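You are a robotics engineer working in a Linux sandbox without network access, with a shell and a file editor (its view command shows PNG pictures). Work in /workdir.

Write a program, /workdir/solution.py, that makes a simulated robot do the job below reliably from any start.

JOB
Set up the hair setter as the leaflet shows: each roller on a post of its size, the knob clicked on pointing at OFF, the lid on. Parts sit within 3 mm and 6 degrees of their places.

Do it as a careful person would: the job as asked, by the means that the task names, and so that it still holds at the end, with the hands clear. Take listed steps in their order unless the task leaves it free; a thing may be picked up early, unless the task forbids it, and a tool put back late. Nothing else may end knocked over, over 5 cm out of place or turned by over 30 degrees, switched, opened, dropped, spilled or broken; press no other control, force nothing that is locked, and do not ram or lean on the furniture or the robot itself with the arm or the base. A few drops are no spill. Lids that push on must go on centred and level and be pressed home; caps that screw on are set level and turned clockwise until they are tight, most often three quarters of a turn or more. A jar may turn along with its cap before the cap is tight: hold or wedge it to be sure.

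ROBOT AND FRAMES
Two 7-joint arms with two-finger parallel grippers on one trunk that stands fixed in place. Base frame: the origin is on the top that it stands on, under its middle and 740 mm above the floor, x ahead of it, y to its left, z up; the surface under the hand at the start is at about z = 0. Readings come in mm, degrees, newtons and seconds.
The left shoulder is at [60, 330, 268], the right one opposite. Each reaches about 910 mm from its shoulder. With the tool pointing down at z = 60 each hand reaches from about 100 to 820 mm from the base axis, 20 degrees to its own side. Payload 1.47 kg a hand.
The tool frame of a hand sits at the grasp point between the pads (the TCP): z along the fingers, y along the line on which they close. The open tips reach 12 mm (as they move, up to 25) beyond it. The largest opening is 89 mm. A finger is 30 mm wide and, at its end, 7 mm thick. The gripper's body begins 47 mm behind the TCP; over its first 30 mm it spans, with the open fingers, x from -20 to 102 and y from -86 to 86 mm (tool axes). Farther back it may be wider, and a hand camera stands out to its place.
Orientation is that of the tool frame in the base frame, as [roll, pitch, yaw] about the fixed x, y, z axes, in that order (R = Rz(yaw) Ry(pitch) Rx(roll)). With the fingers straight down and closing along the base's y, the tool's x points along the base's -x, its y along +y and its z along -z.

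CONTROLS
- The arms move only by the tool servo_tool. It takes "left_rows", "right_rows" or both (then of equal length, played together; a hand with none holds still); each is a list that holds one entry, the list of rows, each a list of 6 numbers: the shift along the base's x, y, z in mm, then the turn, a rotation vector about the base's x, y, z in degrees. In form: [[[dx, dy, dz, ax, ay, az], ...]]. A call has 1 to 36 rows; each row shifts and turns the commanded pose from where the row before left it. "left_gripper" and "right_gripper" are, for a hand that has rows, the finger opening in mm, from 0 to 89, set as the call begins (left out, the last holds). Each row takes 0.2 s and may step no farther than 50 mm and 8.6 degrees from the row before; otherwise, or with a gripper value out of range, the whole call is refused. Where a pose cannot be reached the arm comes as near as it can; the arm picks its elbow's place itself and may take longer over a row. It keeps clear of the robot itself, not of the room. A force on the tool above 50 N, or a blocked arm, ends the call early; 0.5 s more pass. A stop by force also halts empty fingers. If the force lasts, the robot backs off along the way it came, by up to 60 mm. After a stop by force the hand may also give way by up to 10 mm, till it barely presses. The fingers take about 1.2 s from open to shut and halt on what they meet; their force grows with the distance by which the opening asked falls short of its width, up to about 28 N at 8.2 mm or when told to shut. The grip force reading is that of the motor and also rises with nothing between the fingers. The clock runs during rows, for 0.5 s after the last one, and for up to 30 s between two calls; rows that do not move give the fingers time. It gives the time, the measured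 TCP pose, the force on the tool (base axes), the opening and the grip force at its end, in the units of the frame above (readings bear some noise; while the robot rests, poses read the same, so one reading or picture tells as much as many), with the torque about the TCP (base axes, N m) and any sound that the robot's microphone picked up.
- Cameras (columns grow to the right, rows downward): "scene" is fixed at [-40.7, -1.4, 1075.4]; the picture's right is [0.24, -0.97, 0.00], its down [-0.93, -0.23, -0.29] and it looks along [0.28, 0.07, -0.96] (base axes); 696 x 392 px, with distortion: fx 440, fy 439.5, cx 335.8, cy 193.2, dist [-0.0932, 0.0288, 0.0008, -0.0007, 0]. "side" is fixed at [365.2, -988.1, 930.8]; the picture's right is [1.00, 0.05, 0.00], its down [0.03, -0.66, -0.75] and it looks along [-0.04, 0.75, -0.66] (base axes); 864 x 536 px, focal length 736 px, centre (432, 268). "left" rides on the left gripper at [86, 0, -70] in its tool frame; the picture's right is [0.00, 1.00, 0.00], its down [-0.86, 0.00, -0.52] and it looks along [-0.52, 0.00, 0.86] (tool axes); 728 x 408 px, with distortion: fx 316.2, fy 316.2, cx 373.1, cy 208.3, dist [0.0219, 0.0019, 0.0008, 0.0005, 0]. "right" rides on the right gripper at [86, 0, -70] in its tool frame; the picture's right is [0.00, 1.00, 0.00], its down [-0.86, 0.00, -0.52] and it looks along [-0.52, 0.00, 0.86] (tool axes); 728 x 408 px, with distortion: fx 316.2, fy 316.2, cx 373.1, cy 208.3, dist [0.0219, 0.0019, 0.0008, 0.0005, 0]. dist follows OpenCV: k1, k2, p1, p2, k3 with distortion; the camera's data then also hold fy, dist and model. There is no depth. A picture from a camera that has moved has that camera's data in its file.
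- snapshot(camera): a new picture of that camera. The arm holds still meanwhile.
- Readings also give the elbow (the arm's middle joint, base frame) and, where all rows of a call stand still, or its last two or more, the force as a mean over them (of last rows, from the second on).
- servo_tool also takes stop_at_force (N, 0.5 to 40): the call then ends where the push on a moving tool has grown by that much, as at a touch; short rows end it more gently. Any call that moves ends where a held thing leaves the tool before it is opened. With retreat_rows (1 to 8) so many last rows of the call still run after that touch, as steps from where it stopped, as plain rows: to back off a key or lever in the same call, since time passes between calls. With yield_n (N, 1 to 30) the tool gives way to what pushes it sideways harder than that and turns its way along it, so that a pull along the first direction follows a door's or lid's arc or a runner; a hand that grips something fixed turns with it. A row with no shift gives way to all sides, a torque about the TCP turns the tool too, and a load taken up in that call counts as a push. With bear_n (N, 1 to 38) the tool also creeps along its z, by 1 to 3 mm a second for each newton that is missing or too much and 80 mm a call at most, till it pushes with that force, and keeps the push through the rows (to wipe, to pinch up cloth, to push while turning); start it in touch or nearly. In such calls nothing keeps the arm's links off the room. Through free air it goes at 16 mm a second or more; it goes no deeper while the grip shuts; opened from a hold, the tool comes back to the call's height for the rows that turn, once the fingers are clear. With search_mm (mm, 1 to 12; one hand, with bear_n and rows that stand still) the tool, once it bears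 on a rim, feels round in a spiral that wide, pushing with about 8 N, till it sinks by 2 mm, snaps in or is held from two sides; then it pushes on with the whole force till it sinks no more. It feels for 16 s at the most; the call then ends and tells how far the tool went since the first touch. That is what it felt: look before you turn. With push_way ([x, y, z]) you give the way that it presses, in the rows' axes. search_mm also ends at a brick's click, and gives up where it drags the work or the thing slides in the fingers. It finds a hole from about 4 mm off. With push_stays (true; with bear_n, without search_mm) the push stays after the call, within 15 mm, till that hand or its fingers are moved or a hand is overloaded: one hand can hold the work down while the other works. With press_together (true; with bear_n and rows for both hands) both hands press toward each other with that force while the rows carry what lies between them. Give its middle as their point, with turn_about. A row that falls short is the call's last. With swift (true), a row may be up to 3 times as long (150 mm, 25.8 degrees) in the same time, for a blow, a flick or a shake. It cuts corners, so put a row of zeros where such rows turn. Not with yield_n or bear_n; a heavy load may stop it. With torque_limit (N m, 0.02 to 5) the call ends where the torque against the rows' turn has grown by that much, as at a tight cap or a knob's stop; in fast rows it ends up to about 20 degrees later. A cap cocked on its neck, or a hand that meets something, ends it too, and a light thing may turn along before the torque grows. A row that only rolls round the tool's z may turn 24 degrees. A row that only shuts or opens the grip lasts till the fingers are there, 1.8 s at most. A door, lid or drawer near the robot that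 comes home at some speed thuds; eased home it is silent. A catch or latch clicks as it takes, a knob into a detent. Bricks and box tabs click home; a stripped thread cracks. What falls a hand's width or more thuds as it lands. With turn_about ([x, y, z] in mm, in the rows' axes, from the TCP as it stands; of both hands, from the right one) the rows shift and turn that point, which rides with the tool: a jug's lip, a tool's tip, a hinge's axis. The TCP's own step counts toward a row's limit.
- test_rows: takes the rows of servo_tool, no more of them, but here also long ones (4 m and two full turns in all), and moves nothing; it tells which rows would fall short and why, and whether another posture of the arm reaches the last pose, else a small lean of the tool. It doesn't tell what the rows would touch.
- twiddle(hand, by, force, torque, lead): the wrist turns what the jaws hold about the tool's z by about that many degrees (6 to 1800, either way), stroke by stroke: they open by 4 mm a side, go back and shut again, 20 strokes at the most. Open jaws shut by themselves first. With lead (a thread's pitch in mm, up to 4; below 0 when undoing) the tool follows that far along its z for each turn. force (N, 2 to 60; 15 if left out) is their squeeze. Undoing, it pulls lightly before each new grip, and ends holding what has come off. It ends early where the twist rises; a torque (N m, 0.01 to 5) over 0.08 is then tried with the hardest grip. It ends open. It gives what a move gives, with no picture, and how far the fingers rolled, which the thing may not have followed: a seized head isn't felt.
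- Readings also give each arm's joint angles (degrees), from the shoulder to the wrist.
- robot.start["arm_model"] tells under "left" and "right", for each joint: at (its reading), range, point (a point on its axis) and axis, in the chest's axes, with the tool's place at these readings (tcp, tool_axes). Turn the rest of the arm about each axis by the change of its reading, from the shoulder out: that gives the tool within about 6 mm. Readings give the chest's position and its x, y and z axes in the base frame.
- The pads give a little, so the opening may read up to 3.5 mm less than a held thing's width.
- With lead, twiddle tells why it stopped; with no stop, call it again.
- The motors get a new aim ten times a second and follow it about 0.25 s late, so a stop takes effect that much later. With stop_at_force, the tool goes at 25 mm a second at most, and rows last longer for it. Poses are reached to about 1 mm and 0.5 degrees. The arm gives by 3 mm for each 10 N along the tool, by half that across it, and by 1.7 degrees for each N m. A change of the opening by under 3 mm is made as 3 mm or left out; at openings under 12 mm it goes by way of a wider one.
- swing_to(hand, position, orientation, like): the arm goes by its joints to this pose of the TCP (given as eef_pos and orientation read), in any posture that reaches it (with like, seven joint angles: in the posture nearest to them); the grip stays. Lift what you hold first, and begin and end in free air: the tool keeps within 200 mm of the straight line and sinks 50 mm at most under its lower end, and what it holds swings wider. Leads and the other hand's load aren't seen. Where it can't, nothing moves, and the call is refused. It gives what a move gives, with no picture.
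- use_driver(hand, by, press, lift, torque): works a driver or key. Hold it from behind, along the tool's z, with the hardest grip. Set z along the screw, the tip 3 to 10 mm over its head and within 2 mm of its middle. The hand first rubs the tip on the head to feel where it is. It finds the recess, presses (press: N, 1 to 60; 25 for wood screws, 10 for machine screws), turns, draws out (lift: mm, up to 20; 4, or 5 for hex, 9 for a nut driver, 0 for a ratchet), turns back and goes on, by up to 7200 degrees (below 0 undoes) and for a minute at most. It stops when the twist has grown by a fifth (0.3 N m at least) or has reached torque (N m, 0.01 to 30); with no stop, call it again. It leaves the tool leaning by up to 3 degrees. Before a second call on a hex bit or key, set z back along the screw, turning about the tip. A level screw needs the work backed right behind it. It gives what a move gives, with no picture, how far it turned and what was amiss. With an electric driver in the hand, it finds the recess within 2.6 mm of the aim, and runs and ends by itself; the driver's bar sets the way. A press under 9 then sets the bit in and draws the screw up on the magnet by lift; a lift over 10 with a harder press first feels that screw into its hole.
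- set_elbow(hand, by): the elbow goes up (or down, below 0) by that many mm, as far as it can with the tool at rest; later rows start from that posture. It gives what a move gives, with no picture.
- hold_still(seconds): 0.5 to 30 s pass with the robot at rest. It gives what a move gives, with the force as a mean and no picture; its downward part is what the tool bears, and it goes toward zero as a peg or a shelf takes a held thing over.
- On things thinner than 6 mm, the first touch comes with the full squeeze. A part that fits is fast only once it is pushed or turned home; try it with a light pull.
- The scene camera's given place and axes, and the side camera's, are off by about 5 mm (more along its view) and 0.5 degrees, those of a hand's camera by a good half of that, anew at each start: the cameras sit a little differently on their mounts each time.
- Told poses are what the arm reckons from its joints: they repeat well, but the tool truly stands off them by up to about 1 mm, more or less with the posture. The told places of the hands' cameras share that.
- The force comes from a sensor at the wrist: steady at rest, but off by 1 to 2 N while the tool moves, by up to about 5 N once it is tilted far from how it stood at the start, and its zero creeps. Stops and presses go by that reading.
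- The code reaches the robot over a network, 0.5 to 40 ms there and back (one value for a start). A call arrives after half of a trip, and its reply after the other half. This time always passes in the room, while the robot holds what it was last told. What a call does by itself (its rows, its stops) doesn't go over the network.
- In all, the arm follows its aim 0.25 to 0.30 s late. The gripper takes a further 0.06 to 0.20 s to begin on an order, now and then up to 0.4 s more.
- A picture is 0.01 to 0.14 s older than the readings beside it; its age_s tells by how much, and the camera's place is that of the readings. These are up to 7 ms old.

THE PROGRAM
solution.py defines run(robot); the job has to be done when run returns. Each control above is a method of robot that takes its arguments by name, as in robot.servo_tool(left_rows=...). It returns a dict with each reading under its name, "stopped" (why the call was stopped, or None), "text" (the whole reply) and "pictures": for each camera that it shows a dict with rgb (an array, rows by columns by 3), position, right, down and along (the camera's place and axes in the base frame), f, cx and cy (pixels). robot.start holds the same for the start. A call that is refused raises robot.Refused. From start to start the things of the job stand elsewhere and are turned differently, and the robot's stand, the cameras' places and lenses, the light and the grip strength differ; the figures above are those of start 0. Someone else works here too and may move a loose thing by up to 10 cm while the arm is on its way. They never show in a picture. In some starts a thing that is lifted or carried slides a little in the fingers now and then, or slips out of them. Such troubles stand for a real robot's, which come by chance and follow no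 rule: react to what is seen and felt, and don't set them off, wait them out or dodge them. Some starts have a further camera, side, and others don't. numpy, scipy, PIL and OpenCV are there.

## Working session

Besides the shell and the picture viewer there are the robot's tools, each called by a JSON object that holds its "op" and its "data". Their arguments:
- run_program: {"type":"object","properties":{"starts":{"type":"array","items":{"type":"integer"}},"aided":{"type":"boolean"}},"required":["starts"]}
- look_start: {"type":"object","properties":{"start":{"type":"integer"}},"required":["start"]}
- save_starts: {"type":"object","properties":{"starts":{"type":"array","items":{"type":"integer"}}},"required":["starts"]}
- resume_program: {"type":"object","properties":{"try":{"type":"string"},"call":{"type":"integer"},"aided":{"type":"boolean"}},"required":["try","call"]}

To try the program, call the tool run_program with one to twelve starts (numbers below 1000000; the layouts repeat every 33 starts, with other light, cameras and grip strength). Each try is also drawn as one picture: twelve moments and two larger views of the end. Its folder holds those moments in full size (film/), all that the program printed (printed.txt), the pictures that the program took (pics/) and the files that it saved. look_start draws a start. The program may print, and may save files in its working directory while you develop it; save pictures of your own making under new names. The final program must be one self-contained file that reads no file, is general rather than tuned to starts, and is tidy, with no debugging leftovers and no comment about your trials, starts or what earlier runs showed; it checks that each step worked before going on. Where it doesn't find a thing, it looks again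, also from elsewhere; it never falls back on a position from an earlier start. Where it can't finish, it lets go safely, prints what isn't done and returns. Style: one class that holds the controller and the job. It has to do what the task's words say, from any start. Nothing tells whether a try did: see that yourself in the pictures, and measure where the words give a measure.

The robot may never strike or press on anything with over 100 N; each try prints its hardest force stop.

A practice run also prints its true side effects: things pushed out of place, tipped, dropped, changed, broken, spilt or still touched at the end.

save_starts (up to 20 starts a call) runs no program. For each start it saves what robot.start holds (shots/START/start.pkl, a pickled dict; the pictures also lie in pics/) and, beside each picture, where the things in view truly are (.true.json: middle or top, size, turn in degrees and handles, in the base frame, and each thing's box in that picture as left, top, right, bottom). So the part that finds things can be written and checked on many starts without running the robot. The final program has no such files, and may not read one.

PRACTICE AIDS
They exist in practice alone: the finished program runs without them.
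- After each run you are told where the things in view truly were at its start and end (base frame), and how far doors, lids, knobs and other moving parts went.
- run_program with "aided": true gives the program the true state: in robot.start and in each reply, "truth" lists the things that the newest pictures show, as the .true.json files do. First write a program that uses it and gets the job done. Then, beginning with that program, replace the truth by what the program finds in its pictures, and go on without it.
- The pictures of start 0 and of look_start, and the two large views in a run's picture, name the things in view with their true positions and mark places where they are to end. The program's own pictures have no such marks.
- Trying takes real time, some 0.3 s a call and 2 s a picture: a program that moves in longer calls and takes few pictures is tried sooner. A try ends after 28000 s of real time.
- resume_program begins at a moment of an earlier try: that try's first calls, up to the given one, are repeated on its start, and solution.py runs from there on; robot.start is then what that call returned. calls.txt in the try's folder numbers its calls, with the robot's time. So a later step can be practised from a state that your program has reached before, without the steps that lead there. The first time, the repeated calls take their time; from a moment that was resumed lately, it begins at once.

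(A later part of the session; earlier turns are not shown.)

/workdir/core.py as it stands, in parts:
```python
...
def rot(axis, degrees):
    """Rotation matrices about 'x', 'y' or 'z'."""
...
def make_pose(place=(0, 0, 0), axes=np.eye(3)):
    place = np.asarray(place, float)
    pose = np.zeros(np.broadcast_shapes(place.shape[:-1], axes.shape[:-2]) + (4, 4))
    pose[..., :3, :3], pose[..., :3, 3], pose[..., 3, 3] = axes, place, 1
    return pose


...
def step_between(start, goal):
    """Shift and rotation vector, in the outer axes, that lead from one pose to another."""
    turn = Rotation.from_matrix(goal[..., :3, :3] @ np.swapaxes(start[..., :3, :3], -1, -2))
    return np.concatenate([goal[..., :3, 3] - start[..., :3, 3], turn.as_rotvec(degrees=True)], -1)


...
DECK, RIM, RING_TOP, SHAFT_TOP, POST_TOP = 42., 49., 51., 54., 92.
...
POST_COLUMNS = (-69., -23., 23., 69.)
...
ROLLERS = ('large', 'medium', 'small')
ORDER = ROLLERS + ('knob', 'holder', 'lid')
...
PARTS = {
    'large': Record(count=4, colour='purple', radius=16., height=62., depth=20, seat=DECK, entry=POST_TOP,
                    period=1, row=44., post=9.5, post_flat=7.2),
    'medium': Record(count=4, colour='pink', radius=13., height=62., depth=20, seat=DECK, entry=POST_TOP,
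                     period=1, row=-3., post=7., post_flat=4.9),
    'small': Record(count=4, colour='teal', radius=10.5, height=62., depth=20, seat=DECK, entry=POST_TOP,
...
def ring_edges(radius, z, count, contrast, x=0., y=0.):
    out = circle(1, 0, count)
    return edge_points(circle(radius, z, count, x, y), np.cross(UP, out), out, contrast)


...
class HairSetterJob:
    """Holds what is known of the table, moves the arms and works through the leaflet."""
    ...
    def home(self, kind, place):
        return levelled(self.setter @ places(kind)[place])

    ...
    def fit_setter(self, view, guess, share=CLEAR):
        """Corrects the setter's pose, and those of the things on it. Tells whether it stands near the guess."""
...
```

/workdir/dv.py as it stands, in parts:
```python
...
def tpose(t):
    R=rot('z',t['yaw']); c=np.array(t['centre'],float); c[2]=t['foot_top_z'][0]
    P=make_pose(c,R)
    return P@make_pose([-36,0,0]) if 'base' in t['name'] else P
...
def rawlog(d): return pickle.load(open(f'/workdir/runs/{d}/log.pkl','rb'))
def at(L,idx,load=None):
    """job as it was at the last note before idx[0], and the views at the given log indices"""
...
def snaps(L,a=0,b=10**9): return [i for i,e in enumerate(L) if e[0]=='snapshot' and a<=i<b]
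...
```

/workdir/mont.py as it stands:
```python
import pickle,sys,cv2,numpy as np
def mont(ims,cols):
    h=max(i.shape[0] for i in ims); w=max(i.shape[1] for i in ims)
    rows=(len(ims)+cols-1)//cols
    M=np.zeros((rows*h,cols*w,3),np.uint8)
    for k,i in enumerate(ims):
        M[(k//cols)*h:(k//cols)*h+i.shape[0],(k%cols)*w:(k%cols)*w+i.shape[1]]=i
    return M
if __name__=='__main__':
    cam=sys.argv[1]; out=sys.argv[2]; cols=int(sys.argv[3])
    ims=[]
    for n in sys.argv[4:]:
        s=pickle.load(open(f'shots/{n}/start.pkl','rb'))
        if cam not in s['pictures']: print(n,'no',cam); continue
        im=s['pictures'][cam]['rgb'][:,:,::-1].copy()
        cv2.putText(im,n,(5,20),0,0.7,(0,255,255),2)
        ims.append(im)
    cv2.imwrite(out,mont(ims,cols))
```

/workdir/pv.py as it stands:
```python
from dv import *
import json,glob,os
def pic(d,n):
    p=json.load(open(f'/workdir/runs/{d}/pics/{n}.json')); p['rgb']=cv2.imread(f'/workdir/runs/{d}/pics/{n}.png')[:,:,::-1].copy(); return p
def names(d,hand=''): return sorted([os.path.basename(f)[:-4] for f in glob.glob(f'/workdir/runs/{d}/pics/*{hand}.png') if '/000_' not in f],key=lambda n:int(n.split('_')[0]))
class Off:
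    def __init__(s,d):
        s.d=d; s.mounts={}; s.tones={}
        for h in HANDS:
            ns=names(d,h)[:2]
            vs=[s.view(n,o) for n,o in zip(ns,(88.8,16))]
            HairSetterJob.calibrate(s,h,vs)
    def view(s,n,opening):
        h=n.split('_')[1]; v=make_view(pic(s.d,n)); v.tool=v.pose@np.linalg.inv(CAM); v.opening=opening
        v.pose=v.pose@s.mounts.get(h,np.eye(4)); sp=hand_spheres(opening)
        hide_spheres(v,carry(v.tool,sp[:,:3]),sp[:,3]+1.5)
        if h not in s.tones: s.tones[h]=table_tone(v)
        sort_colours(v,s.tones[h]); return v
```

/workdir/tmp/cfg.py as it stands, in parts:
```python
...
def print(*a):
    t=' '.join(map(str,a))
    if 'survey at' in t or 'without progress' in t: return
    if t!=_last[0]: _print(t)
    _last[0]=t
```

{"op": "run_program", "data": {"starts": [264,266,269,271,272,274,275,277,279,281,282,283]}}

```text
start 264: the program ran to its end; ended at 459 s after 334 calls; force stops 0; side effects: none; picture: runs/024_start264/film.png
truly, at the start (base frame, mm): hair setter base middle [342.0, -48.0, 46.0], turned -91.0 degrees; large roller middle [388.0, 216.0, 31.0], turned 47.0 degrees; large roller middle [453.0, 350.0, 31.0], turned -33.0 degrees; large roller middle [281.0, 250.0, 31.0], turned -7.0 degrees; large roller middle [208.0, 449.0, 31.0], turned 123.0 degrees; medium roller middle [119.0, 169.0, 31.0], turned 69.0 degrees; medium roller middle [310.0, 155.0, 31.0], turned 32.0 degrees; medium roller middle [185.0, 327.0, 31.0], turned 110.0 degrees; medium roller middle [170.0, 379.0, 31.0], turned -55.0 degrees; small roller middle [163.0, 127.0, 31.0], turned -88.0 degrees; small roller middle [534.0, 290.0, 31.0], turned -38.0 degrees; small roller middle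 [347.0, 295.0, 31.0], turned 24.0 degrees; small roller middle [466.0, 209.0, 31.0], turned -124.0 degrees; clip holder middle [176.0, 19.0, 21.0], turned -65.0 degrees; setter lid middle [332.0, -309.0, 48.0], turned -179.0 degrees; heat knob middle [90.0, -172.0, 9.0], turned -39.0 degrees
truly, at the end (base frame, mm): hair setter base middle [342.0, -48.0, 46.0], turned -91.0 degrees; large roller middle [387.0, 11.0, 73.0], turned 32.0 degrees; large roller middle [386.0, -36.0, 73.0], turned -49.0 degrees; large roller middle [388.0, 56.0, 73.0], turned -51.0 degrees; large roller middle [386.0, -82.0, 73.0], turned 3.0 degrees; medium roller middle [340.0, -35.0, 73.0], turned 143.0 degrees; medium roller middle [341.0, 57.0, 73.0], turned 16.0 degrees; medium roller middle [338.0, -81.0, 73.0], turned 126.0 degrees; medium roller middle [340.0, 11.0, 73.0], turned 95.0 degrees; small roller middle [298.0, -35.0, 73.0], turned -103.0 degrees; small roller middle [297.0, -81.0, 73.0], turned -84.0 degrees; small roller middle [298.0, 11.0, 73.0], turned -8.0 degrees; small roller middle [299.0, 57.0, 73.0], turned 176.0 degrees; clip holder middle [381.0, -152.0, 63.0], turned -88.0 degrees; setter lid middle [342.0, -12.0, 90.0], turned -90.0 degrees; heat knob middle [301.0, -151.0, 52.0], turned -92.0 degrees

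start 266: the program ran to its end; ended at 438 s after 332 calls; force stops 0; side effects: none; picture: runs/024_start266/film.png
truly, at the start (base frame, mm): hair setter base middle [336.0, -215.0, 46.0], turned -85.0 degrees; large roller middle [477.0, 15.0, 31.0], turned 23.0 degrees; large roller middle [346.0, 270.0, 31.0], turned -10.0 degrees; large roller middle [110.0, 59.0, 31.0], turned -109.0 degrees; large roller middle [144.0, 151.0, 31.0], turned -176.0 degrees; medium roller middle [248.0, 47.0, 31.0], turned 177.0 degrees; medium roller middle [245.0, -46.0, 31.0], turned 115.0 degrees; medium roller middle [305.0, 87.0, 31.0], turned -90.0 degrees; medium roller middle [232.0, 129.0, 31.0], turned -109.0 degrees; small roller middle [141.0, -19.0, 31.0], turned -17.0 degrees; small roller middle [470.0, 97.0, 31.0], turned -63.0 degrees; small roller middle [200.0, 21.0, 31.0], turned -144.0 degrees; small roller middle [405.0, -26.0, 31.0], turned -138.0 degrees; clip holder middle [109.0, -497.0, 21.0], turned 60.0 degrees; setter lid middle [437.0, -472.0, 48.0], turned -1.0 degrees; heat knob middle [207.0, -611.0, 9.0], turned -113.0 degrees
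truly, at the end (base frame, mm): hair setter base middle [336.0, -215.0, 46.0], turned -85.0 degrees; large roller middle [371.0, -107.0, 73.0], turned 13.0 degrees; large roller middle [375.0, -152.0, 73.0], turned -20.0 degrees; large roller middle [383.0, -244.0, 73.0], turned 135.0 degrees; large roller middle [379.0, -198.0, 73.0], turned 99.0 degrees; medium roller middle [324.0, -110.0, 73.0], turned 152.0 degrees; medium roller middle [328.0, -156.0, 73.0], turned 103.0 degrees; medium roller middle [332.0, -202.0, 73.0], turned -99.0 degrees; medium roller middle [336.0, -247.0, 73.0], turned 148.0 degrees; small roller middle [290.0, -206.0, 73.0], turned -23.0 degrees; small roller middle [286.0, -159.0, 73.0], turned -88.0 degrees; small roller middle [294.0, -252.0, 73.0], turned 116.0 degrees; small roller middle [282.0, -113.0, 73.0], turned -119.0 degrees; clip holder middle [385.0, -314.0, 63.0], turned -84.0 degrees; setter lid middle [333.0, -178.0, 90.0], turned 95.0 degrees; heat knob middle [305.0, -321.0, 52.0], turned -85.0 degrees

start 269: the program ran to its end; ended at 448 s after 331 calls; force stops 0; side effects: none; picture: runs/024_start269/film.png
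truly, at the start (base frame, mm): hair setter base middle [359.0, 243.0, 46.0], turned -166.0 degrees; large roller middle [513.0, 442.0, 31.0], turned -72.0 degrees; large roller middle [591.0, 675.0, 31.0], turned 109.0 degrees; large roller middle [145.0, 568.0, 31.0], turned -90.0 degrees; large roller middle [259.0, 724.0, 31.0], turned 47.0 degrees; medium roller middle [292.0, 619.0, 31.0], turned -68.0 degrees; medium roller middle [403.0, 413.0, 31.0], turned 49.0 degrees; medium roller middle [353.0, 593.0, 31.0], turned -124.0 degrees; medium roller middle [399.0, 644.0, 31.0], turned 158.0 degrees; small roller middle [175.0, 452.0, 31.0], turned 171.0 degrees; small roller middle [454.0, 606.0, 31.0], turned 179.0 degrees; small roller middle [323.0, 485.0, 31.0], turned -162.0 degrees; small roller middle [538.0, 382.0, 31.0], turned 88.0 degrees; clip holder middle [212.0, 55.0, 21.0], turned 96.0 degrees; setter lid middle [384.0, -129.0, 48.0], turned 106.0 degrees; heat knob middle [106.0, 23.0, 9.0], turned -144.0 degrees
truly, at the end (base frame, mm): hair setter base middle [359.0, 243.0, 46.0], turned -166.0 degrees; large roller middle [471.0, 226.0, 73.0], turned -88.0 degrees; large roller middle [427.0, 215.0, 73.0], turned 78.0 degrees; large roller middle [338.0, 193.0, 73.0], turned -136.0 degrees; large roller middle [383.0, 204.0, 73.0], turned -59.0 degrees; medium roller middle [371.0, 250.0, 73.0], turned -143.0 degrees; medium roller middle [460.0, 271.0, 73.0], turned 38.0 degrees; medium roller middle [326.0, 239.0, 73.0], turned -138.0 degrees; medium roller middle [416.0, 261.0, 73.0], turned 142.0 degrees; small roller middle [316.0, 279.0, 73.0], turned 60.0 degrees; small roller middle [406.0, 301.0, 73.0], turned 149.0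 degrees; small roller middle [361.0, 290.0, 73.0], turned -177.0 degrees; small roller middle [450.0, 312.0, 73.0], turned 87.0 degrees; clip holder middle [269.0, 180.0, 63.0], turned -165.0 degrees; setter lid middle [394.0, 251.0, 90.0], turned -166.0 degrees; heat knob middle [250.0, 258.0, 52.0], turned -167.0 degrees

start 271: the program ran to its end; ended at 511 s after 382 calls; force stops 0; side effects: none; picture: runs/024_start271/film.png
truly, at the start (base frame, mm): hair setter base middle [328.0, -167.0, 46.0], turned -62.0 degrees; large roller middle [425.0, 67.0, 31.0], turned 152.0 degrees; large roller middle [446.0, 253.0, 31.0], turned 93.0 degrees; large roller middle [70.0, 74.0, 31.0], turned 108.0 degrees; large roller middle [238.0, 308.0, 31.0], turned -125.0 degrees; medium roller middle [129.0, 163.0, 31.0], turned 115.0 degrees; medium roller middle [256.0, 47.0, 31.0], turned -71.0 degrees; medium roller middle [358.0, 129.0, 31.0], turned 138.0 degrees; medium roller middle [190.0, 133.0, 31.0], turned 55.0 degrees; small roller middle [199.0, 28.0, 31.0], turned 123.0 degrees; small roller middle [457.0, 207.0, 31.0], turned -87.0 degrees; small roller middle [140.0, -8.0, 31.0], turned 168.0 degrees; small roller middle [359.0, 50.0, 31.0], turned -93.0 degrees; clip holder middle [89.0, -211.0, 21.0], turned 57.0 degrees; setter lid middle [387.0, -498.0, 48.0], turned 114.0 degrees; heat knob middle [240.0, -429.0, 9.0], turned -42.0 degrees
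truly, at the end (base frame, mm): hair setter base middle [328.0, -167.0, 46.0], turned -62.0 degrees; large roller middle [317.0, -53.0, 73.0], turned 120.0 degrees; large roller middle [339.0, -94.0, 73.0], turned 76.0 degrees; large roller middle [382.0, -175.0, 73.0], turned -22.0 degrees; large roller middle [361.0, -134.0, 73.0], turned -127.0 degrees; medium roller middle [340.0, -197.0, 73.0], turned 113.0 degrees; medium roller middle [276.0, -75.0, 73.0], turned -88.0 degrees; medium roller middle [297.0, -117.0, 73.0], turned 149.0 degrees; medium roller middle [319.0, -157.0, 73.0], turned 54.0 degrees; small roller middle [239.0, -96.0, 73.0], turned 92.0 degrees; small roller middle [304.0, -218.0, 73.0], turned -149.0 degrees; small roller middle [282.0, -176.0, 73.0], turned 152.0 degrees; small roller middle [260.0, -136.0, 73.0], turned -81.0 degrees; clip holder middle [412.0, -239.0, 63.0], turned -62.0 degrees; setter lid middle [311.0, -135.0, 90.0], turned -62.0 degrees; heat knob middle [341.0, -277.0, 52.0], turned -60.0 degrees
Looking again: the setter is not where it was.
Looking again: the setter is not where it was.
Looking again: the setter is not where it was.

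start 272: the program ran to its end; ended at 473 s after 350 calls; force stops 0; side effects: none; picture: runs/024_start272/film.png
truly, at the start (base frame, mm): hair setter base middle [301.0, -109.0, 46.0], turned 5.0 degrees; large roller middle [430.0, 101.0, 31.0], turned -2.0 degrees; large roller middle [346.0, 275.0, 31.0], turned 75.0 degrees; large roller middle [223.0, 97.0, 31.0], turned -74.0 degrees; large roller middle [209.0, 371.0, 31.0], turned 165.0 degrees; medium roller middle [62.0, 175.0, 31.0], turned -68.0 degrees; medium roller middle [282.0, 38.0, 31.0], turned -82.0 degrees; medium roller middle [203.0, 143.0, 31.0], turned 7.0 degrees; medium roller middle [212.0, 265.0, 31.0], turned -58.0 degrees; small roller middle [191.0, 37.0, 31.0], turned 10.0 degrees; small roller middle [544.0, 168.0, 31.0], turned 125.0 degrees; small roller middle [263.0, 163.0, 31.0], turned 139.0 degrees; small roller middle [367.0, 46.0, 31.0], turned -102.0 degrees; clip holder middle [182.0, -472.0, 21.0], turned -178.0 degrees; setter lid middle [384.0, -440.0, 48.0], turned 90.0 degrees; heat knob middle [261.0, -246.0, 9.0], turned 70.0 degrees
truly, at the end (base frame, mm): hair setter base middle [301.0, -109.0, 46.0], turned 5.0 degrees; large roller middle [330.0, -63.0, 73.0], turned -59.0 degrees; large roller middle [193.0, -73.0, 73.0], turned -41.0 degrees; large roller middle [284.0, -66.0, 73.0], turned -68.0 degrees; large roller middle [238.0, -70.0, 73.0], turned 170.0 degrees; medium roller middle [243.0, -117.0, 73.0], turned -47.0 degrees; medium roller middle [196.0, -120.0, 73.0], turned -124.0 degrees; medium roller middle [333.0, -109.0, 73.0], turned -46.0 degrees; medium roller middle [288.0, -112.0, 73.0], turned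 -52.0 degrees; small roller middle [292.0, -154.0, 73.0], turned -61.0 degrees; small roller middle [200.0, -163.0, 73.0], turned 70.0 degrees; small roller middle [246.0, -158.0, 73.0], turned 143.0 degrees; small roller middle [338.0, -151.0, 73.0], turned -141.0 degrees; clip holder middle [400.0, -60.0, 63.0], turned 7.0 degrees; setter lid middle [265.0, -111.0, 90.0], turned -175.0 degrees; heat knob middle [407.0, -140.0, 52.0], turned 4.0 degrees
Looking again: a large roller is not where it was.

start 274: the program ran to its end; ended at 469 s after 346 calls; force stops 0; side effects: none; picture: runs/024_start274/film.png
truly, at the start (base frame, mm): hair setter base middle [343.0, -287.0, 46.0], turned -106.0 degrees; large roller middle [541.0, 20.0, 31.0], turned 59.0 degrees; large roller middle [462.0, 138.0, 31.0], turned -168.0 degrees; large roller middle [157.0, -9.0, 31.0], turned -68.0 degrees; large roller middle [147.0, 140.0, 31.0], turned -81.0 degrees; medium roller middle [226.0, 51.0, 31.0], turned -70.0 degrees; medium roller middle [354.0, 9.0, 31.0], turned -26.0 degrees; medium roller middle [294.0, 82.0, 31.0], turned -31.0 degrees; medium roller middle [210.0, 137.0, 31.0], turned -152.0 degrees; small roller middle [122.0, -103.0, 31.0], turned -52.0 degrees; small roller middle [282.0, -37.0, 31.0], turned -101.0 degrees; small roller middle [284.0, -85.0, 31.0], turned -116.0 degrees; small roller middle [374.0, -93.0, 31.0], turned -133.0 degrees; clip holder middle [139.0, -184.0, 21.0], turned -88.0 degrees; setter lid middle [374.0, -655.0, 48.0], turned 84.0 degrees; heat knob middle [125.0, -573.0, 9.0], turned 91.0 degrees
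truly, at the end (base frame, mm): hair setter base middle [343.0, -287.0, 46.0], turned -106.0 degrees; large roller middle [413.0, -198.0, 73.0], turned 59.0 degrees; large roller middle [401.0, -242.0, 73.0], turned 132.0 degrees; large roller middle [388.0, -286.0, 73.0], turned -160.0 degrees; large roller middle [376.0, -331.0, 73.0], turned 130.0 degrees; medium roller middle [356.0, -230.0, 73.0], turned -160.0 degrees; medium roller middle [368.0, -185.0, 73.0], turned -71.0 degrees; medium roller middle [344.0, -274.0, 73.0], turned -91.0 degrees; medium roller middle [331.0, -318.0, 73.0], turned 117.0 degrees; small roller middle [291.0, -307.0, 73.0], turned -98.0 degrees; small roller middle [303.0, -263.0, 73.0], turned -101.0 degrees; small roller middle [316.0, -218.0, 73.0], turned -117.0 degrees; small roller middle [328.0, -174.0, 73.0], turned -133.0 degrees; clip holder middle [354.0, -397.0, 63.0], turned -106.0 degrees; setter lid middle [353.0, -252.0, 90.0], turned 74.0 degrees; heat knob middle [276.0, -376.0, 52.0], turned -104.0 degrees
Looking again: a large roller is not where it was.

start 275: the program ran to its end; ended at 608 s after 428 calls; force stops 0; side effects: none; picture: runs/024_start275/film.png
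truly, at the start (base frame, mm): hair setter base middle [336.0, -122.0, 46.0], turned -92.0 degrees; large roller middle [405.0, 69.0, 31.0], turned -80.0 degrees; large roller middle [250.0, 295.0, 31.0], turned -110.0 degrees; large roller middle [100.0, 160.0, 31.0], turned -6.0 degrees; large roller middle [254.0, 433.0, 31.0], turned -163.0 degrees; medium roller middle [182.0, 174.0, 31.0], turned -27.0 degrees; medium roller middle [273.0, 83.0, 31.0], turned -72.0 degrees; medium roller middle [302.0, 232.0, 31.0], turned 34.0 degrees; medium roller middle [184.0, 235.0, 31.0], turned 63.0 degrees; small roller middle [83.0, -39.0, 31.0], turned 161.0 degrees; small roller middle [426.0, 207.0, 31.0], turned 117.0 degrees; small roller middle [279.0, 130.0, 31.0], turned -152.0 degrees; small roller middle [373.0, 148.0, 31.0], turned -4.0 degrees; clip holder middle [159.0, -16.0, 21.0], turned -129.0 degrees; setter lid middle [419.0, -441.0, 48.0], turned 176.0 degrees; heat knob middle [300.0, -297.0, 9.0], turned -101.0 degrees
truly, at the end (base frame, mm): hair setter base middle [336.0, -122.0, 46.0], turned -92.0 degrees; large roller middle [384.0, -18.0, 73.0], turned -97.0 degrees; large roller middle [383.0, -65.0, 73.0], turned -82.0 degrees; large roller middle [380.0, -156.0, 73.0], turned -38.0 degrees; large roller middle [381.0, -111.0, 73.0], turned 169.0 degrees; medium roller middle [336.0, -63.0, 73.0], turned -89.0 degrees; medium roller middle [337.0, -17.0, 73.0], turned -89.0 degrees; medium roller middle [333.0, -108.0, 73.0], turned -30.0 degrees; medium roller middle [333.0, -155.0, 73.0], turned 62.0 degrees; small roller middle [290.0, -153.0, 73.0], turned -172.0 degrees; small roller middle [293.0, -62.0, 73.0], turned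 -38.0 degrees; small roller middle [295.0, -15.0, 73.0], turned -169.0 degrees; small roller middle [292.0, -107.0, 73.0], turned -34.0 degrees; clip holder middle [372.0, -227.0, 63.0], turned -94.0 degrees; setter lid middle [337.0, -86.0, 90.0], turned -92.0 degrees; heat knob middle [293.0, -223.0, 52.0], turned -93.0 degrees
Looking again: the small roller has left the fingers.
Looking again: the small roller has left the fingers.

start 277: the program ran to its end; ended at 426 s after 328 calls; force stops 0; side effects: none; picture: runs/024_start277/film.png
truly, at the start (base frame, mm): hair setter base middle [355.0, -101.0, 46.0], turned 84.0 degrees; large roller middle [524.0, 184.0, 31.0], turned 14.0 degrees; large roller middle [397.0, 304.0, 31.0], turned 74.0 degrees; large roller middle [131.0, 156.0, 31.0], turned -111.0 degrees; large roller middle [160.0, 232.0, 31.0], turned 148.0 degrees; medium roller middle [224.0, 212.0, 31.0], turned 128.0 degrees; medium roller middle [206.0, 82.0, 31.0], turned -54.0 degrees; medium roller middle [320.0, 232.0, 31.0], turned -81.0 degrees; medium roller middle [317.0, 298.0, 31.0], turned -75.0 degrees; small roller middle [379.0, 115.0, 31.0], turned -88.0 degrees; small roller middle [490.0, 256.0, 31.0], turned -73.0 degrees; small roller middle [286.0, 177.0, 31.0], turned -122.0 degrees; small roller middle [429.0, 86.0, 31.0], turned 97.0 degrees; clip holder middle [180.0, -89.0, 21.0], turned 149.0 degrees; setter lid middle [364.0, -474.0, 48.0], turned 83.0 degrees; heat knob middle [175.0, -427.0, 9.0], turned 115.0 degrees
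truly, at the end (base frame, mm): hair setter base middle [355.0, -101.0, 46.0], turned 84.0 degrees; large roller middle [315.0, -64.0, 73.0], turned 8.0 degrees; large roller middle [310.0, -109.0, 73.0], turned 52.0 degrees; large roller middle [305.0, -155.0, 73.0], turned -147.0 degrees; large roller middle [300.0, -200.0, 73.0], turned -143.0 degrees; medium roller middle [346.0, -205.0, 73.0], turned 63.0 degrees; medium roller middle [357.0, -113.0, 73.0], turned -120.0 degrees; medium roller middle [362.0, -68.0, 73.0], turned -134.0 degrees; medium roller middle [352.0, -160.0, 73.0], turned -157.0 degrees; small roller middle [393.0, -164.0, 73.0], turned -109.0 degrees; small roller middle [398.0, -118.0, 73.0], turned -124.0 degrees; small roller middle [389.0, -210.0, 73.0], turned -142.0 degrees; small roller middle [404.0, -73.0, 73.0], turned 61.0 degrees; clip holder middle [326.0, 5.0, 63.0], turned 82.0 degrees; setter lid middle [351.0, -136.0, 90.0], turned 84.0 degrees; heat knob middle [406.0, -2.0, 52.0], turned 86.0 degrees

start 279: the program ran to its end; ended at 486 s after 351 calls; force stops 0; side effects: none; picture: runs/024_start279/film.png
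truly, at the start (base frame, mm): hair setter base middle [245.0, 2.0, 46.0], turned 79.0 degrees; large roller middle [438.0, 207.0, 31.0], turned -17.0 degrees; large roller middle [263.0, 474.0, 31.0], turned 66.0 degrees; large roller middle [232.0, 245.0, 31.0], turned 52.0 degrees; large roller middle [275.0, 318.0, 31.0], turned -47.0 degrees; medium roller middle [185.0, 321.0, 31.0], turned 27.0 degrees; medium roller middle [338.0, 199.0, 31.0], turned 50.0 degrees; medium roller middle [384.0, 273.0, 31.0], turned -123.0 degrees; medium roller middle [224.0, 377.0, 31.0], turned -45.0 degrees; small roller middle [290.0, 183.0, 31.0], turned 94.0 degrees; small roller middle [433.0, 273.0, 31.0], turned -128.0 degrees; small roller middle [287.0, 255.0, 31.0], turned -172.0 degrees; small roller middle [390.0, 125.0, 31.0], turned -84.0 degrees; clip holder middle [447.0, -60.0, 21.0], turned 132.0 degrees; setter lid middle [340.0, -357.0, 48.0], turned 121.0 degrees; heat knob middle [104.0, -209.0, 9.0], turned -17.0 degrees
truly, at the end (base frame, mm): hair setter base middle [245.0, 2.0, 46.0], turned 79.0 degrees; large roller middle [207.0, 43.0, 73.0], turned -57.0 degrees; large roller middle [191.0, -47.0, 73.0], turned 40.0 degrees; large roller middle [182.0, -92.0, 73.0], turned 30.0 degrees; large roller middle [199.0, -2.0, 73.0], turned -57.0 degrees; medium roller middle [245.0, -11.0, 73.0], turned 16.0 degrees; medium roller middle [236.0, -56.0, 73.0], turned 9.0 degrees; medium roller middle [253.0, 34.0, 73.0], turned 152.0 degrees; medium roller middle [228.0, -101.0, 73.0], turned -86.0 degrees; small roller middle [295.0, 26.0, 73.0], turned 113.0 degrees; small roller middle [269.0, -109.0, 73.0], turned 176.0 degrees; small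 roller middle [278.0, -64.0, 73.0], turned 133.0 degrees; small roller middle [286.0, -18.0, 73.0], turned -80.0 degrees; clip holder middle [225.0, 111.0, 63.0], turned 78.0 degrees; setter lid middle [238.0, -32.0, 90.0], turned -100.0 degrees; heat knob middle [303.0, 96.0, 52.0], turned 80.0 degrees
Looking again: a large roller is not where it was.

start 281: the program ran to its end; ended at 473 s after 350 calls; force stops 0; side effects: none; picture: runs/024_start281/film.png
truly, at the start (base frame, mm): hair setter base middle [313.0, -25.0, 46.0], turned -1.0 degrees; large roller middle [417.0, 160.0, 31.0], turned 175.0 degrees; large roller middle [372.0, 420.0, 31.0], turned -74.0 degrees; large roller middle [206.0, 147.0, 31.0], turned 30.0 degrees; large roller middle [190.0, 266.0, 31.0], turned -77.0 degrees; medium roller middle [103.0, 148.0, 31.0], turned -176.0 degrees; medium roller middle [275.0, 160.0, 31.0], turned -144.0 degrees; medium roller middle [415.0, 255.0, 31.0], turned 175.0 degrees; medium roller middle [281.0, 459.0, 31.0], turned -173.0 degrees; small roller middle [315.0, 198.0, 31.0], turned -169.0 degrees; small roller middle [454.0, 330.0, 31.0], turned -91.0 degrees; small roller middle [345.0, 254.0, 31.0], turned -99.0 degrees; small roller middle [308.0, 107.0, 31.0], turned -150.0 degrees; clip holder middle [272.0, -243.0, 21.0], turned 31.0 degrees; setter lid middle [461.0, -298.0, 48.0], turned -90.0 degrees; heat knob middle [212.0, -362.0, 9.0], turned -155.0 degrees
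truly, at the end (base frame, mm): hair setter base middle [313.0, -25.0, 46.0], turned -1.0 degrees; large roller middle [301.0, 19.0, 73.0], turned 120.0 degrees; large roller middle [255.0, 19.0, 73.0], turned -105.0 degrees; large roller middle [347.0, 18.0, 73.0], turned -1.0 degrees; large roller middle [209.0, 20.0, 73.0], turned -48.0 degrees; medium roller middle [209.0, -27.0, 73.0], turned 138.0 degrees; medium roller middle [255.0, -27.0, 73.0], turned -115.0 degrees; medium roller middle [347.0, -29.0, 73.0], turned 114.0 degrees; medium roller middle [301.0, -29.0, 73.0], turned 95.0 degrees; small roller middle [300.0, -71.0, 73.0], turned 145.0 degrees; small roller middle [254.0, -69.0, 73.0], turned -107.0 degrees; small roller middle [346.0, -71.0, 73.0], turned -175.0 degrees; small roller middle [208.0, -69.0, 73.0], turned 179.0 degrees; clip holder middle [417.0, 14.0, 63.0], turned 1.0 degrees; setter lid middle [278.0, -25.0, 90.0], turned -1.0 degrees; heat knob middle [416.0, -67.0, 52.0], turned -2.0 degrees
Looking again: a large roller is not where it was.

start 282: the program ran to its end; ended at 446 s after 331 calls; force stops 0; side effects: none; picture: runs/024_start282/film.png
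truly, at the start (base frame, mm): hair setter base middle [308.0, -101.0, 46.0], turned -96.0 degrees; large roller middle [410.0, 171.0, 31.0], turned -84.0 degrees; large roller middle [536.0, 319.0, 31.0], turned -69.0 degrees; large roller middle [161.0, 139.0, 31.0], turned -71.0 degrees; large roller middle [176.0, 266.0, 31.0], turned -105.0 degrees; medium roller middle [234.0, 231.0, 31.0], turned -119.0 degrees; medium roller middle [338.0, 148.0, 31.0], turned -148.0 degrees; medium roller middle [401.0, 244.0, 31.0], turned -139.0 degrees; medium roller middle [276.0, 325.0, 31.0], turned 44.0 degrees; small roller middle [338.0, 89.0, 31.0], turned 133.0 degrees; small roller middle [480.0, 212.0, 31.0], turned -115.0 degrees; small roller middle [252.0, 120.0, 31.0], turned 111.0 degrees; small roller middle [386.0, 96.0, 31.0], turned 72.0 degrees; clip holder middle [142.0, -101.0, 21.0], turned 134.0 degrees; setter lid middle [440.0, -408.0, 48.0], turned -111.0 degrees; heat knob middle [233.0, -333.0, 9.0], turned 104.0 degrees
truly, at the end (base frame, mm): hair setter base middle [308.0, -101.0, 46.0], turned -96.0 degrees; large roller middle [358.0, -48.0, 73.0], turned -91.0 degrees; large roller middle [363.0, -2.0, 73.0], turned -71.0 degrees; large roller middle [348.0, -139.0, 73.0], turned -127.0 degrees; large roller middle [353.0, -93.0, 73.0], turned -143.0 degrees; medium roller middle [306.0, -89.0, 73.0], turned 160.0 degrees; medium roller middle [316.0, 3.0, 73.0], turned -125.0 degrees; medium roller middle [301.0, -134.0, 73.0], turned 125.0 degrees; medium roller middle [311.0, -42.0, 73.0], turned -67.0 degrees; small roller middle [269.0, -38.0, 73.0], turned 112.0 degrees; small roller middle [264.0, -84.0, 73.0], turned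 149.0 degrees; small roller middle [259.0, -130.0, 73.0], turned 73.0 degrees; small roller middle [275.0, 8.0, 73.0], turned 66.0 degrees; clip holder middle [337.0, -208.0, 63.0], turned -99.0 degrees; setter lid middle [313.0, -66.0, 90.0], turned -96.0 degrees; heat knob middle [256.0, -199.0, 52.0], turned -95.0 degrees

start 283: the program ran to its end; ended at 518 s after 359 calls; force stops 0; side effects: none; picture: runs/024_start283/film.png
truly, at the start (base frame, mm): hair setter base middle [312.0, -262.0, 46.0], turned -68.0 degrees; large roller middle [368.0, -26.0, 31.0], turned 43.0 degrees; large roller middle [496.0, 162.0, 31.0], turned 71.0 degrees; large roller middle [144.0, 34.0, 31.0], turned -104.0 degrees; large roller middle [124.0, 209.0, 31.0], turned -107.0 degrees; medium roller middle [351.0, 89.0, 31.0], turned 125.0 degrees; medium roller middle [303.0, -12.0, 31.0], turned -69.0 degrees; medium roller middle [239.0, 144.0, 31.0], turned -3.0 degrees; medium roller middle [393.0, 253.0, 31.0], turned 141.0 degrees; small roller middle [219.0, 69.0, 31.0], turned -74.0 degrees; small roller middle [416.0, 140.0, 31.0], turned 173.0 degrees; small roller middle [270.0, 52.0, 31.0], turned -153.0 degrees; small roller middle [332.0, 37.0, 31.0], turned -6.0 degrees; clip holder middle [120.0, -224.0, 21.0], turned 156.0 degrees; setter lid middle [361.0, -577.0, 48.0], turned -25.0 degrees; heat knob middle [174.0, -533.0, 9.0], turned -59.0 degrees
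truly, at the end (base frame, mm): hair setter base middle [312.0, -262.0, 46.0], turned -68.0 degrees; large roller middle [314.0, -149.0, 73.0], turned 20.0 degrees; large roller middle [348.0, -234.0, 73.0], turned 33.0 degrees; large roller middle [331.0, -191.0, 73.0], turned -141.0 degrees; large roller middle [365.0, -276.0, 73.0], turned -85.0 degrees; medium roller middle [322.0, -294.0, 73.0], turned 87.0 degrees; medium roller middle [270.0, -166.0, 73.0], turned -62.0 degrees; medium roller middle [287.0, -209.0, 73.0], turned -71.0 degrees; medium roller middle [305.0, -252.0, 73.0], turned 28.0 degrees; small roller middle [283.0, -309.0, 73.0], turned 158.0 degrees; small roller middle [249.0, -225.0, 73.0], turned 165.0 degrees; small roller middle [231.0, -182.0, 73.0], turned -131.0 degrees; small roller middle [266.0, -267.0, 73.0], turned -45.0 degrees; clip holder middle [387.0, -343.0, 63.0], turned -71.0 degrees; setter lid middle [299.0, -229.0, 90.0], turned 112.0 degrees; heat knob middle [313.0, -373.0, 52.0], turned -68.0 degrees
Looking again: a large roller is not where it was.
```

```bash
cd /workdir && grep -n "def align" fake.py; sed -n 270,382p runs/024_start271/calls.txt | awk '{printf "%s:%s ",$1,substr($4,1,3)}'; python3 -c "
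import cv2,glob,os
from mont import mont
d='runs/024_start271/pics/'
ns=sorted([os.path.basename(f)[:-4] for f in glob.glob(d+'*.png')],key=lambda n:int(n.split('_')[0]))
ims=[cv2.putText(cv2.resize(cv2.imread(d+n+'.png'),None,fx=.4,fy=.4),n,(5,20),0,.6,(0,255,255),2) for n in ns[-30:-5]]
cv2.imwrite('tmp/m.png',mont(ims,5))
"
```

```text
30:    def align(j,h): pass
270:ser 271:ser 272:swi 273:ser 274:sna 275:tes 276:ser 277:sna 278:ser 279:ser 280:ser 281:sna 282:swi 283:ser 284:ser 285:sna 286:ser 287:ser 288:ser 289:ser 290:ser 291:ser 292:swi 293:ser 294:sna 295:tes 296:ser 297:sna 298:ser 299:ser 300:ser 301:swi 302:ser 303:sna 304:tes 305:ser 306:sna 307:ser 308:ser 309:ser 310:sna 311:ser 312:swi 313:ser 314:sna 315:tes 316:ser 317:sna 318:ser 319:ser 320:ser 321:swi 322:ser 323:sna 324:tes 325:ser 326:sna 327:ser 328:swi 329:ser 330:sna 331:ser 332:sna 333:sna 334:swi 335:swi 336:ser 337:sna 338:tes 339:ser 340:sna 341:ser 342:swi 343:ser 344:sna 345:ser 346:sna 347:sna 348:swi 349:swi 350:ser 351:sna 352:tes 353:ser 354:sna 355:ser 356:swi 357:ser 358:sna 359:ser 360:sna 361:sna 362:swi 363:swi 364:ser 365:sna 366:tes 367:ser 368:sna 369:ser 370:ser 371:ser 372:swi 373:ser 374:sna 375:tes 376:ser 377:sna 378:ser 379:ser 380:ser 381:sna 382:swi 
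```

View /workdir/tmp/m.png

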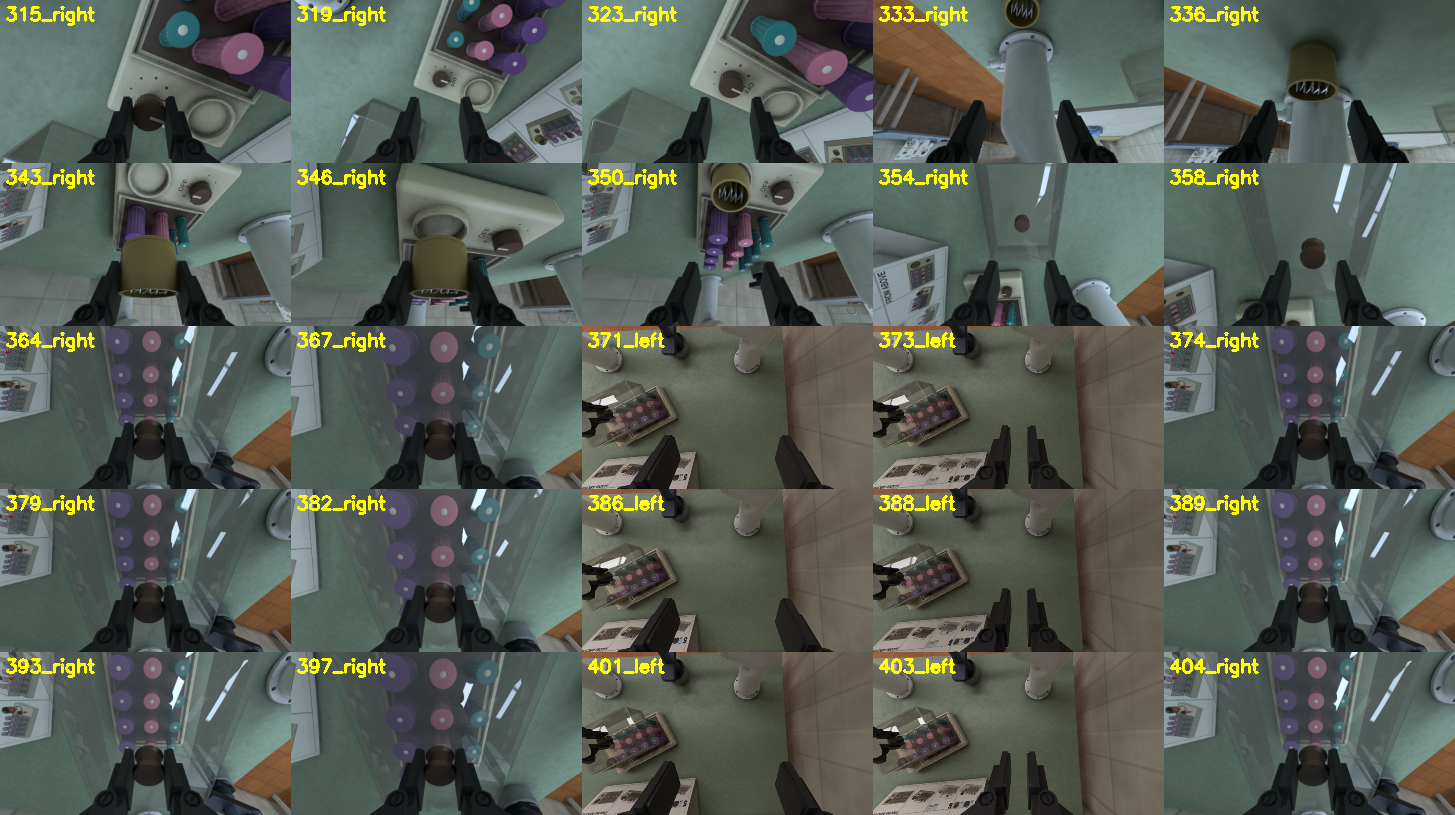

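```bash
cd /workdir && sed -i 's/def align(j,h)/def align(j,h,share)/' fake.py && cat > tmp/g11.py <<'EOF'
import sys; sys.path.insert(0,'/workdir')
from pv import *
last=[]
old=core.is_sound
def spy(fit,*a): last.append(fit); return old(fit,*a)
core.is_sound=spy
plain=core.setter_shape
def dotted(v,eye):
    return np.concatenate([plain(v,eye)]+[ring_edges(3,DECK+62.3,16,(0,0,4),c,PARTS[k].row) for k,c in product(ROLLERS,POST_COLUMNS)])
def test(j,v,T,tag):
    s=tag
    for sh in (plain,dotted):
        core.setter_shape=sh; j.fit_setter(v,T); f=last[-1]; e=step_between(T,f.pose); s+=f' | {f.share:.2f} {f.count:3d} {f.doubt[:2].max():.2f} [{e[0]:4.1f} {e[1]:4.1f} {e[2]:4.1f} {e[5]:4.1f}]'
    print(s)
o=Off('024_start271')
j=HairSetterJob.__new__(HairSetterJob)
T=make_pose([328,-167,0],rot('z',-62))@make_pose([-36,0,0]); j.setter=T
j.things=[Record(kind=k,pose=j.home(k,p),place=p) for k in ORDER[:5] for p in range(PARTS[k].count)]
for n in ['319_right','364_right','367_right','379_right','382_right','393_right','397_right']+names('024_start271')[-5:]: test(j,o.view(n,27),T,n)
for d in sorted(glob.glob('/workdir/runs/020_start*/log.pkl')):
    n=d.split('/')[-2]; L=rawlog(n); S=snaps(L); jj,vs=at(L,S[-3:],'follow')
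    T=tpose(next(t for t in L[0][2]['truth'] if 'base' in t['name']))
    for v in vs: test(jj,v,T,n[4:])
EOF
OMP_NUM_THREADS=1 python3 tmp/g11.py
```

```text
319_right | 0.96 268 0.19 [ 1.4 -0.6  0.5 -0.0] | 0.97 357 0.16 [ 1.4 -0.6  0.4 -0.0]
364_right | 0.76 167 0.31 [-0.7  1.3  0.2 -0.0] | 0.81 318 0.20 [-0.7  1.2  0.1 -0.0]
367_right | 0.85 115 0.91 [-1.3  2.4  0.4 -0.0] | 0.76 222 0.25 [-0.6  1.0  0.3 -0.1]
379_right | 0.77 173 0.32 [-0.4  1.1  0.5 -0.0] | 0.81 319 0.21 [-0.4  1.1  0.3 -0.1]
382_right | 0.74 104 0.61 [-2.3  4.0  0.5  0.1] | 0.73 215 0.25 [-0.4  0.4  0.4  0.0]
393_right | 0.79 178 0.31 [-0.5  1.1  0.4 -0.0] | 0.84 327 0.20 [-0.5  1.2  0.3 -0.1]
397_right | 0.73  94 0.64 [-0.9  1.1  0.6 -0.0] | 0.75 221 0.23 [-0.5  0.4  0.4 -0.0]
408_right | 0.73 169 0.33 [-0.4  1.3  0.2 -0.0] | 0.81 308 0.22 [-0.3  1.2  0.1 -0.0]
411_right | 0.82 103 0.89 [-0.3  1.0  0.7  0.0] | 0.76 221 0.24 [-0.4  1.2  0.5 -0.0]
418_right | 0.75 276 0.14 [ 0.6 -1.1  0.5 -0.0] | 0.79 415 0.13 [ 0.6 -1.1  0.5 -0.1]
421_right | 0.78 168 0.12 [ 0.5 -0.9  0.5 -0.0] | 0.78 296 0.11 [ 0.5 -0.8  0.5 -0.1]
425_right | 0.66 193 0.21 [ 0.7 -1.0  0.2 -0.1] | 0.75 346 0.17 [ 0.7 -0.8  0.3 -0.1]
start133 | 0.90 300 0.15 [-0.9  0.2 -0.1 -0.3] | 0.91 476 0.13 [-0.8  0.2  0.1 -0.3]
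start133 | 0.82 179 0.15 [-0.8 -0.2 -0.1 -0.3] | 0.84 313 0.13 [-0.8 -0.2  0.0 -0.3]
start133 | 0.81 275 0.16 [-0.7  0.2  0.1 -0.3] | 0.84 451 0.13 [-0.6  0.3  0.2 -0.3]
start136 | 0.80 225 0.16 [-0.4  0.2 -0.1  0.1] | 0.83 391 0.15 [-0.4  0.2 -0.1  0.1]
start136 | 0.80 158 0.18 [-0.4  0.3  0.2  0.2] | 0.79 291 0.14 [-0.5  0.3  0.0  0.2]
start136 | 0.81 221 0.17 [-0.7  0.1  0.0  0.1] | 0.86 396 0.15 [-0.6  0.1  0.0  0.2]
start138 | 0.90 313 0.15 [ 0.2  1.1  0.1  0.4] | 0.92 482 0.11 [ 0.2  1.1 -0.0  0.4]
start138 | 0.86 240 0.13 [ 0.3  1.1  0.2  0.4] | 0.86 391 0.10 [ 0.4  1.0  0.0  0.4]
start138 | 0.92 322 0.16 [ 0.3  0.9  0.1  0.4] | 0.91 481 0.12 [ 0.3  0.8 -0.0  0.4]
start141 | 0.80 271 0.15 [ 0.0  0.1 -0.9 -0.4] | 0.84 426 0.14 [ 0.0  0.2 -1.0 -0.5]
start141 | 0.75 170 0.12 [-0.5 -0.6 -0.6 -0.5] | 0.75 284 0.12 [-0.5 -0.5 -1.0 -0.5]
start141 | 0.79 267 0.14 [-0.2 -0.2 -0.9 -0.5] | 0.82 416 0.13 [-0.2 -0.1 -1.2 -0.5]
start143 | 0.80 246 0.16 [ 0.1  1.0 -0.3 -0.0] | 0.85 420 0.15 [ 0.1  1.0 -0.2 -0.0]
start143 | 0.76 165 0.16 [ 0.2  0.8  0.2 -0.1] | 0.79 283 0.14 [ 0.0  0.8 -0.0 -0.1]
start143 | 0.68 208 0.17 [-0.1  1.1 -0.2 -0.1] | 0.76 381 0.15 [-0.1  1.1 -0.1 -0.1]
start144 | 0.90 284 0.14 [-0.6 -0.4  0.1 -0.2] | 0.89 451 0.12 [-0.5 -0.3 -0.1 -0.2]
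start144 | 0.89 228 0.14 [-0.4 -0.4 -0.1 -0.2] | 0.86 358 0.11 [-0.3 -0.2 -0.5 -0.1]
start144 | 0.81 256 0.15 [-0.5 -0.1  0.1 -0.2] | 0.85 423 0.13 [-0.6  0.0 -0.4 -0.2]
start148 | 0.87 293 0.16 [-1.9  0.8 -0.7  0.5] | 0.93 476 0.12 [-1.8  1.0 -0.5  0.3]
start148 | 0.90 247 0.13 [-1.3  0.5 -0.6  0.5] | 0.89 398 0.10 [-1.3  0.6 -0.5  0.4]
start148 | 0.88 295 0.17 [-1.8  0.9 -0.5  0.5] | 0.90 459 0.13 [-1.7  0.9 -0.5  0.4]
start152 | 0.88 286 0.16 [ 0.8 -0.2 -0.7  0.2] | 0.93 479 0.12 [ 0.8 -0.3 -0.8  0.1]
start152 | 0.85 243 0.14 [ 0.6 -0.3 -0.4  0.2] | 0.89 395 0.10 [ 0.5 -0.3 -0.8  0.1]
start152 | 0.92 297 0.16 [ 1.0 -0.1 -0.8  0.2] | 0.90 465 0.12 [ 0.9 -0.2 -0.9  0.1]
start154 | 0.71 236 0.16 [-2.3 -1.0 -0.4 -0.0] | 0.81 412 0.16 [-2.4 -1.1 -0.5  0.0]
start154 | 0.59 120 0.16 [-2.3 -1.1 -0.0 -0.1] | 0.71 260 0.13 [-2.4 -1.1 -0.4  0.0]
start154 | 0.62 208 0.18 [-2.7 -0.8 -0.5 -0.1] | 0.71 374 0.16 [-2.7 -0.9 -0.7  0.0]
start161 | 0.92 297 0.15 [-0.9  0.6 -0.7 -0.3] | 0.93 482 0.11 [-0.9  0.6 -0.5 -0.4]
start161 | 0.69 188 0.15 [-0.8  0.3 -0.1 -0.3] | 0.77 332 0.12 [-0.7  0.2 -0.3 -0.4]
start161 | 0.89 290 0.16 [-0.8  0.8 -0.4 -0.2] | 0.91 474 0.12 [-0.7  0.8 -0.2 -0.3]
start163 | 0.81 220 0.15 [-0.4  0.1 -0.6 -0.5] | 0.88 388 0.14 [-0.5  0.0 -0.6 -0.5]
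start163 | 0.75 139 0.17 [-0.2  0.2 -0.6 -0.4] | 0.80 270 0.13 [-0.3  0.1 -1.0 -0.4]
start163 | 0.80 205 0.17 [-0.3  0.1 -0.5 -0.5] | 0.85 379 0.14 [-0.4  0.1 -0.6 -0.5]
start164 | 0.83 260 0.15 [ 0.9 -1.1 -0.4  0.4] | 0.86 427 0.13 [ 0.9 -1.1 -0.5  0.3]
start164 | 0.82 222 0.13 [ 1.0 -0.8  0.1  0.3] | 0.81 349 0.11 [ 0.9 -0.7 -0.1  0.3]
start164 | 0.86 261 0.15 [ 1.4 -1.1 -0.6  0.3] | 0.88 442 0.13 [ 1.4 -1.2 -0.7  0.3]
```

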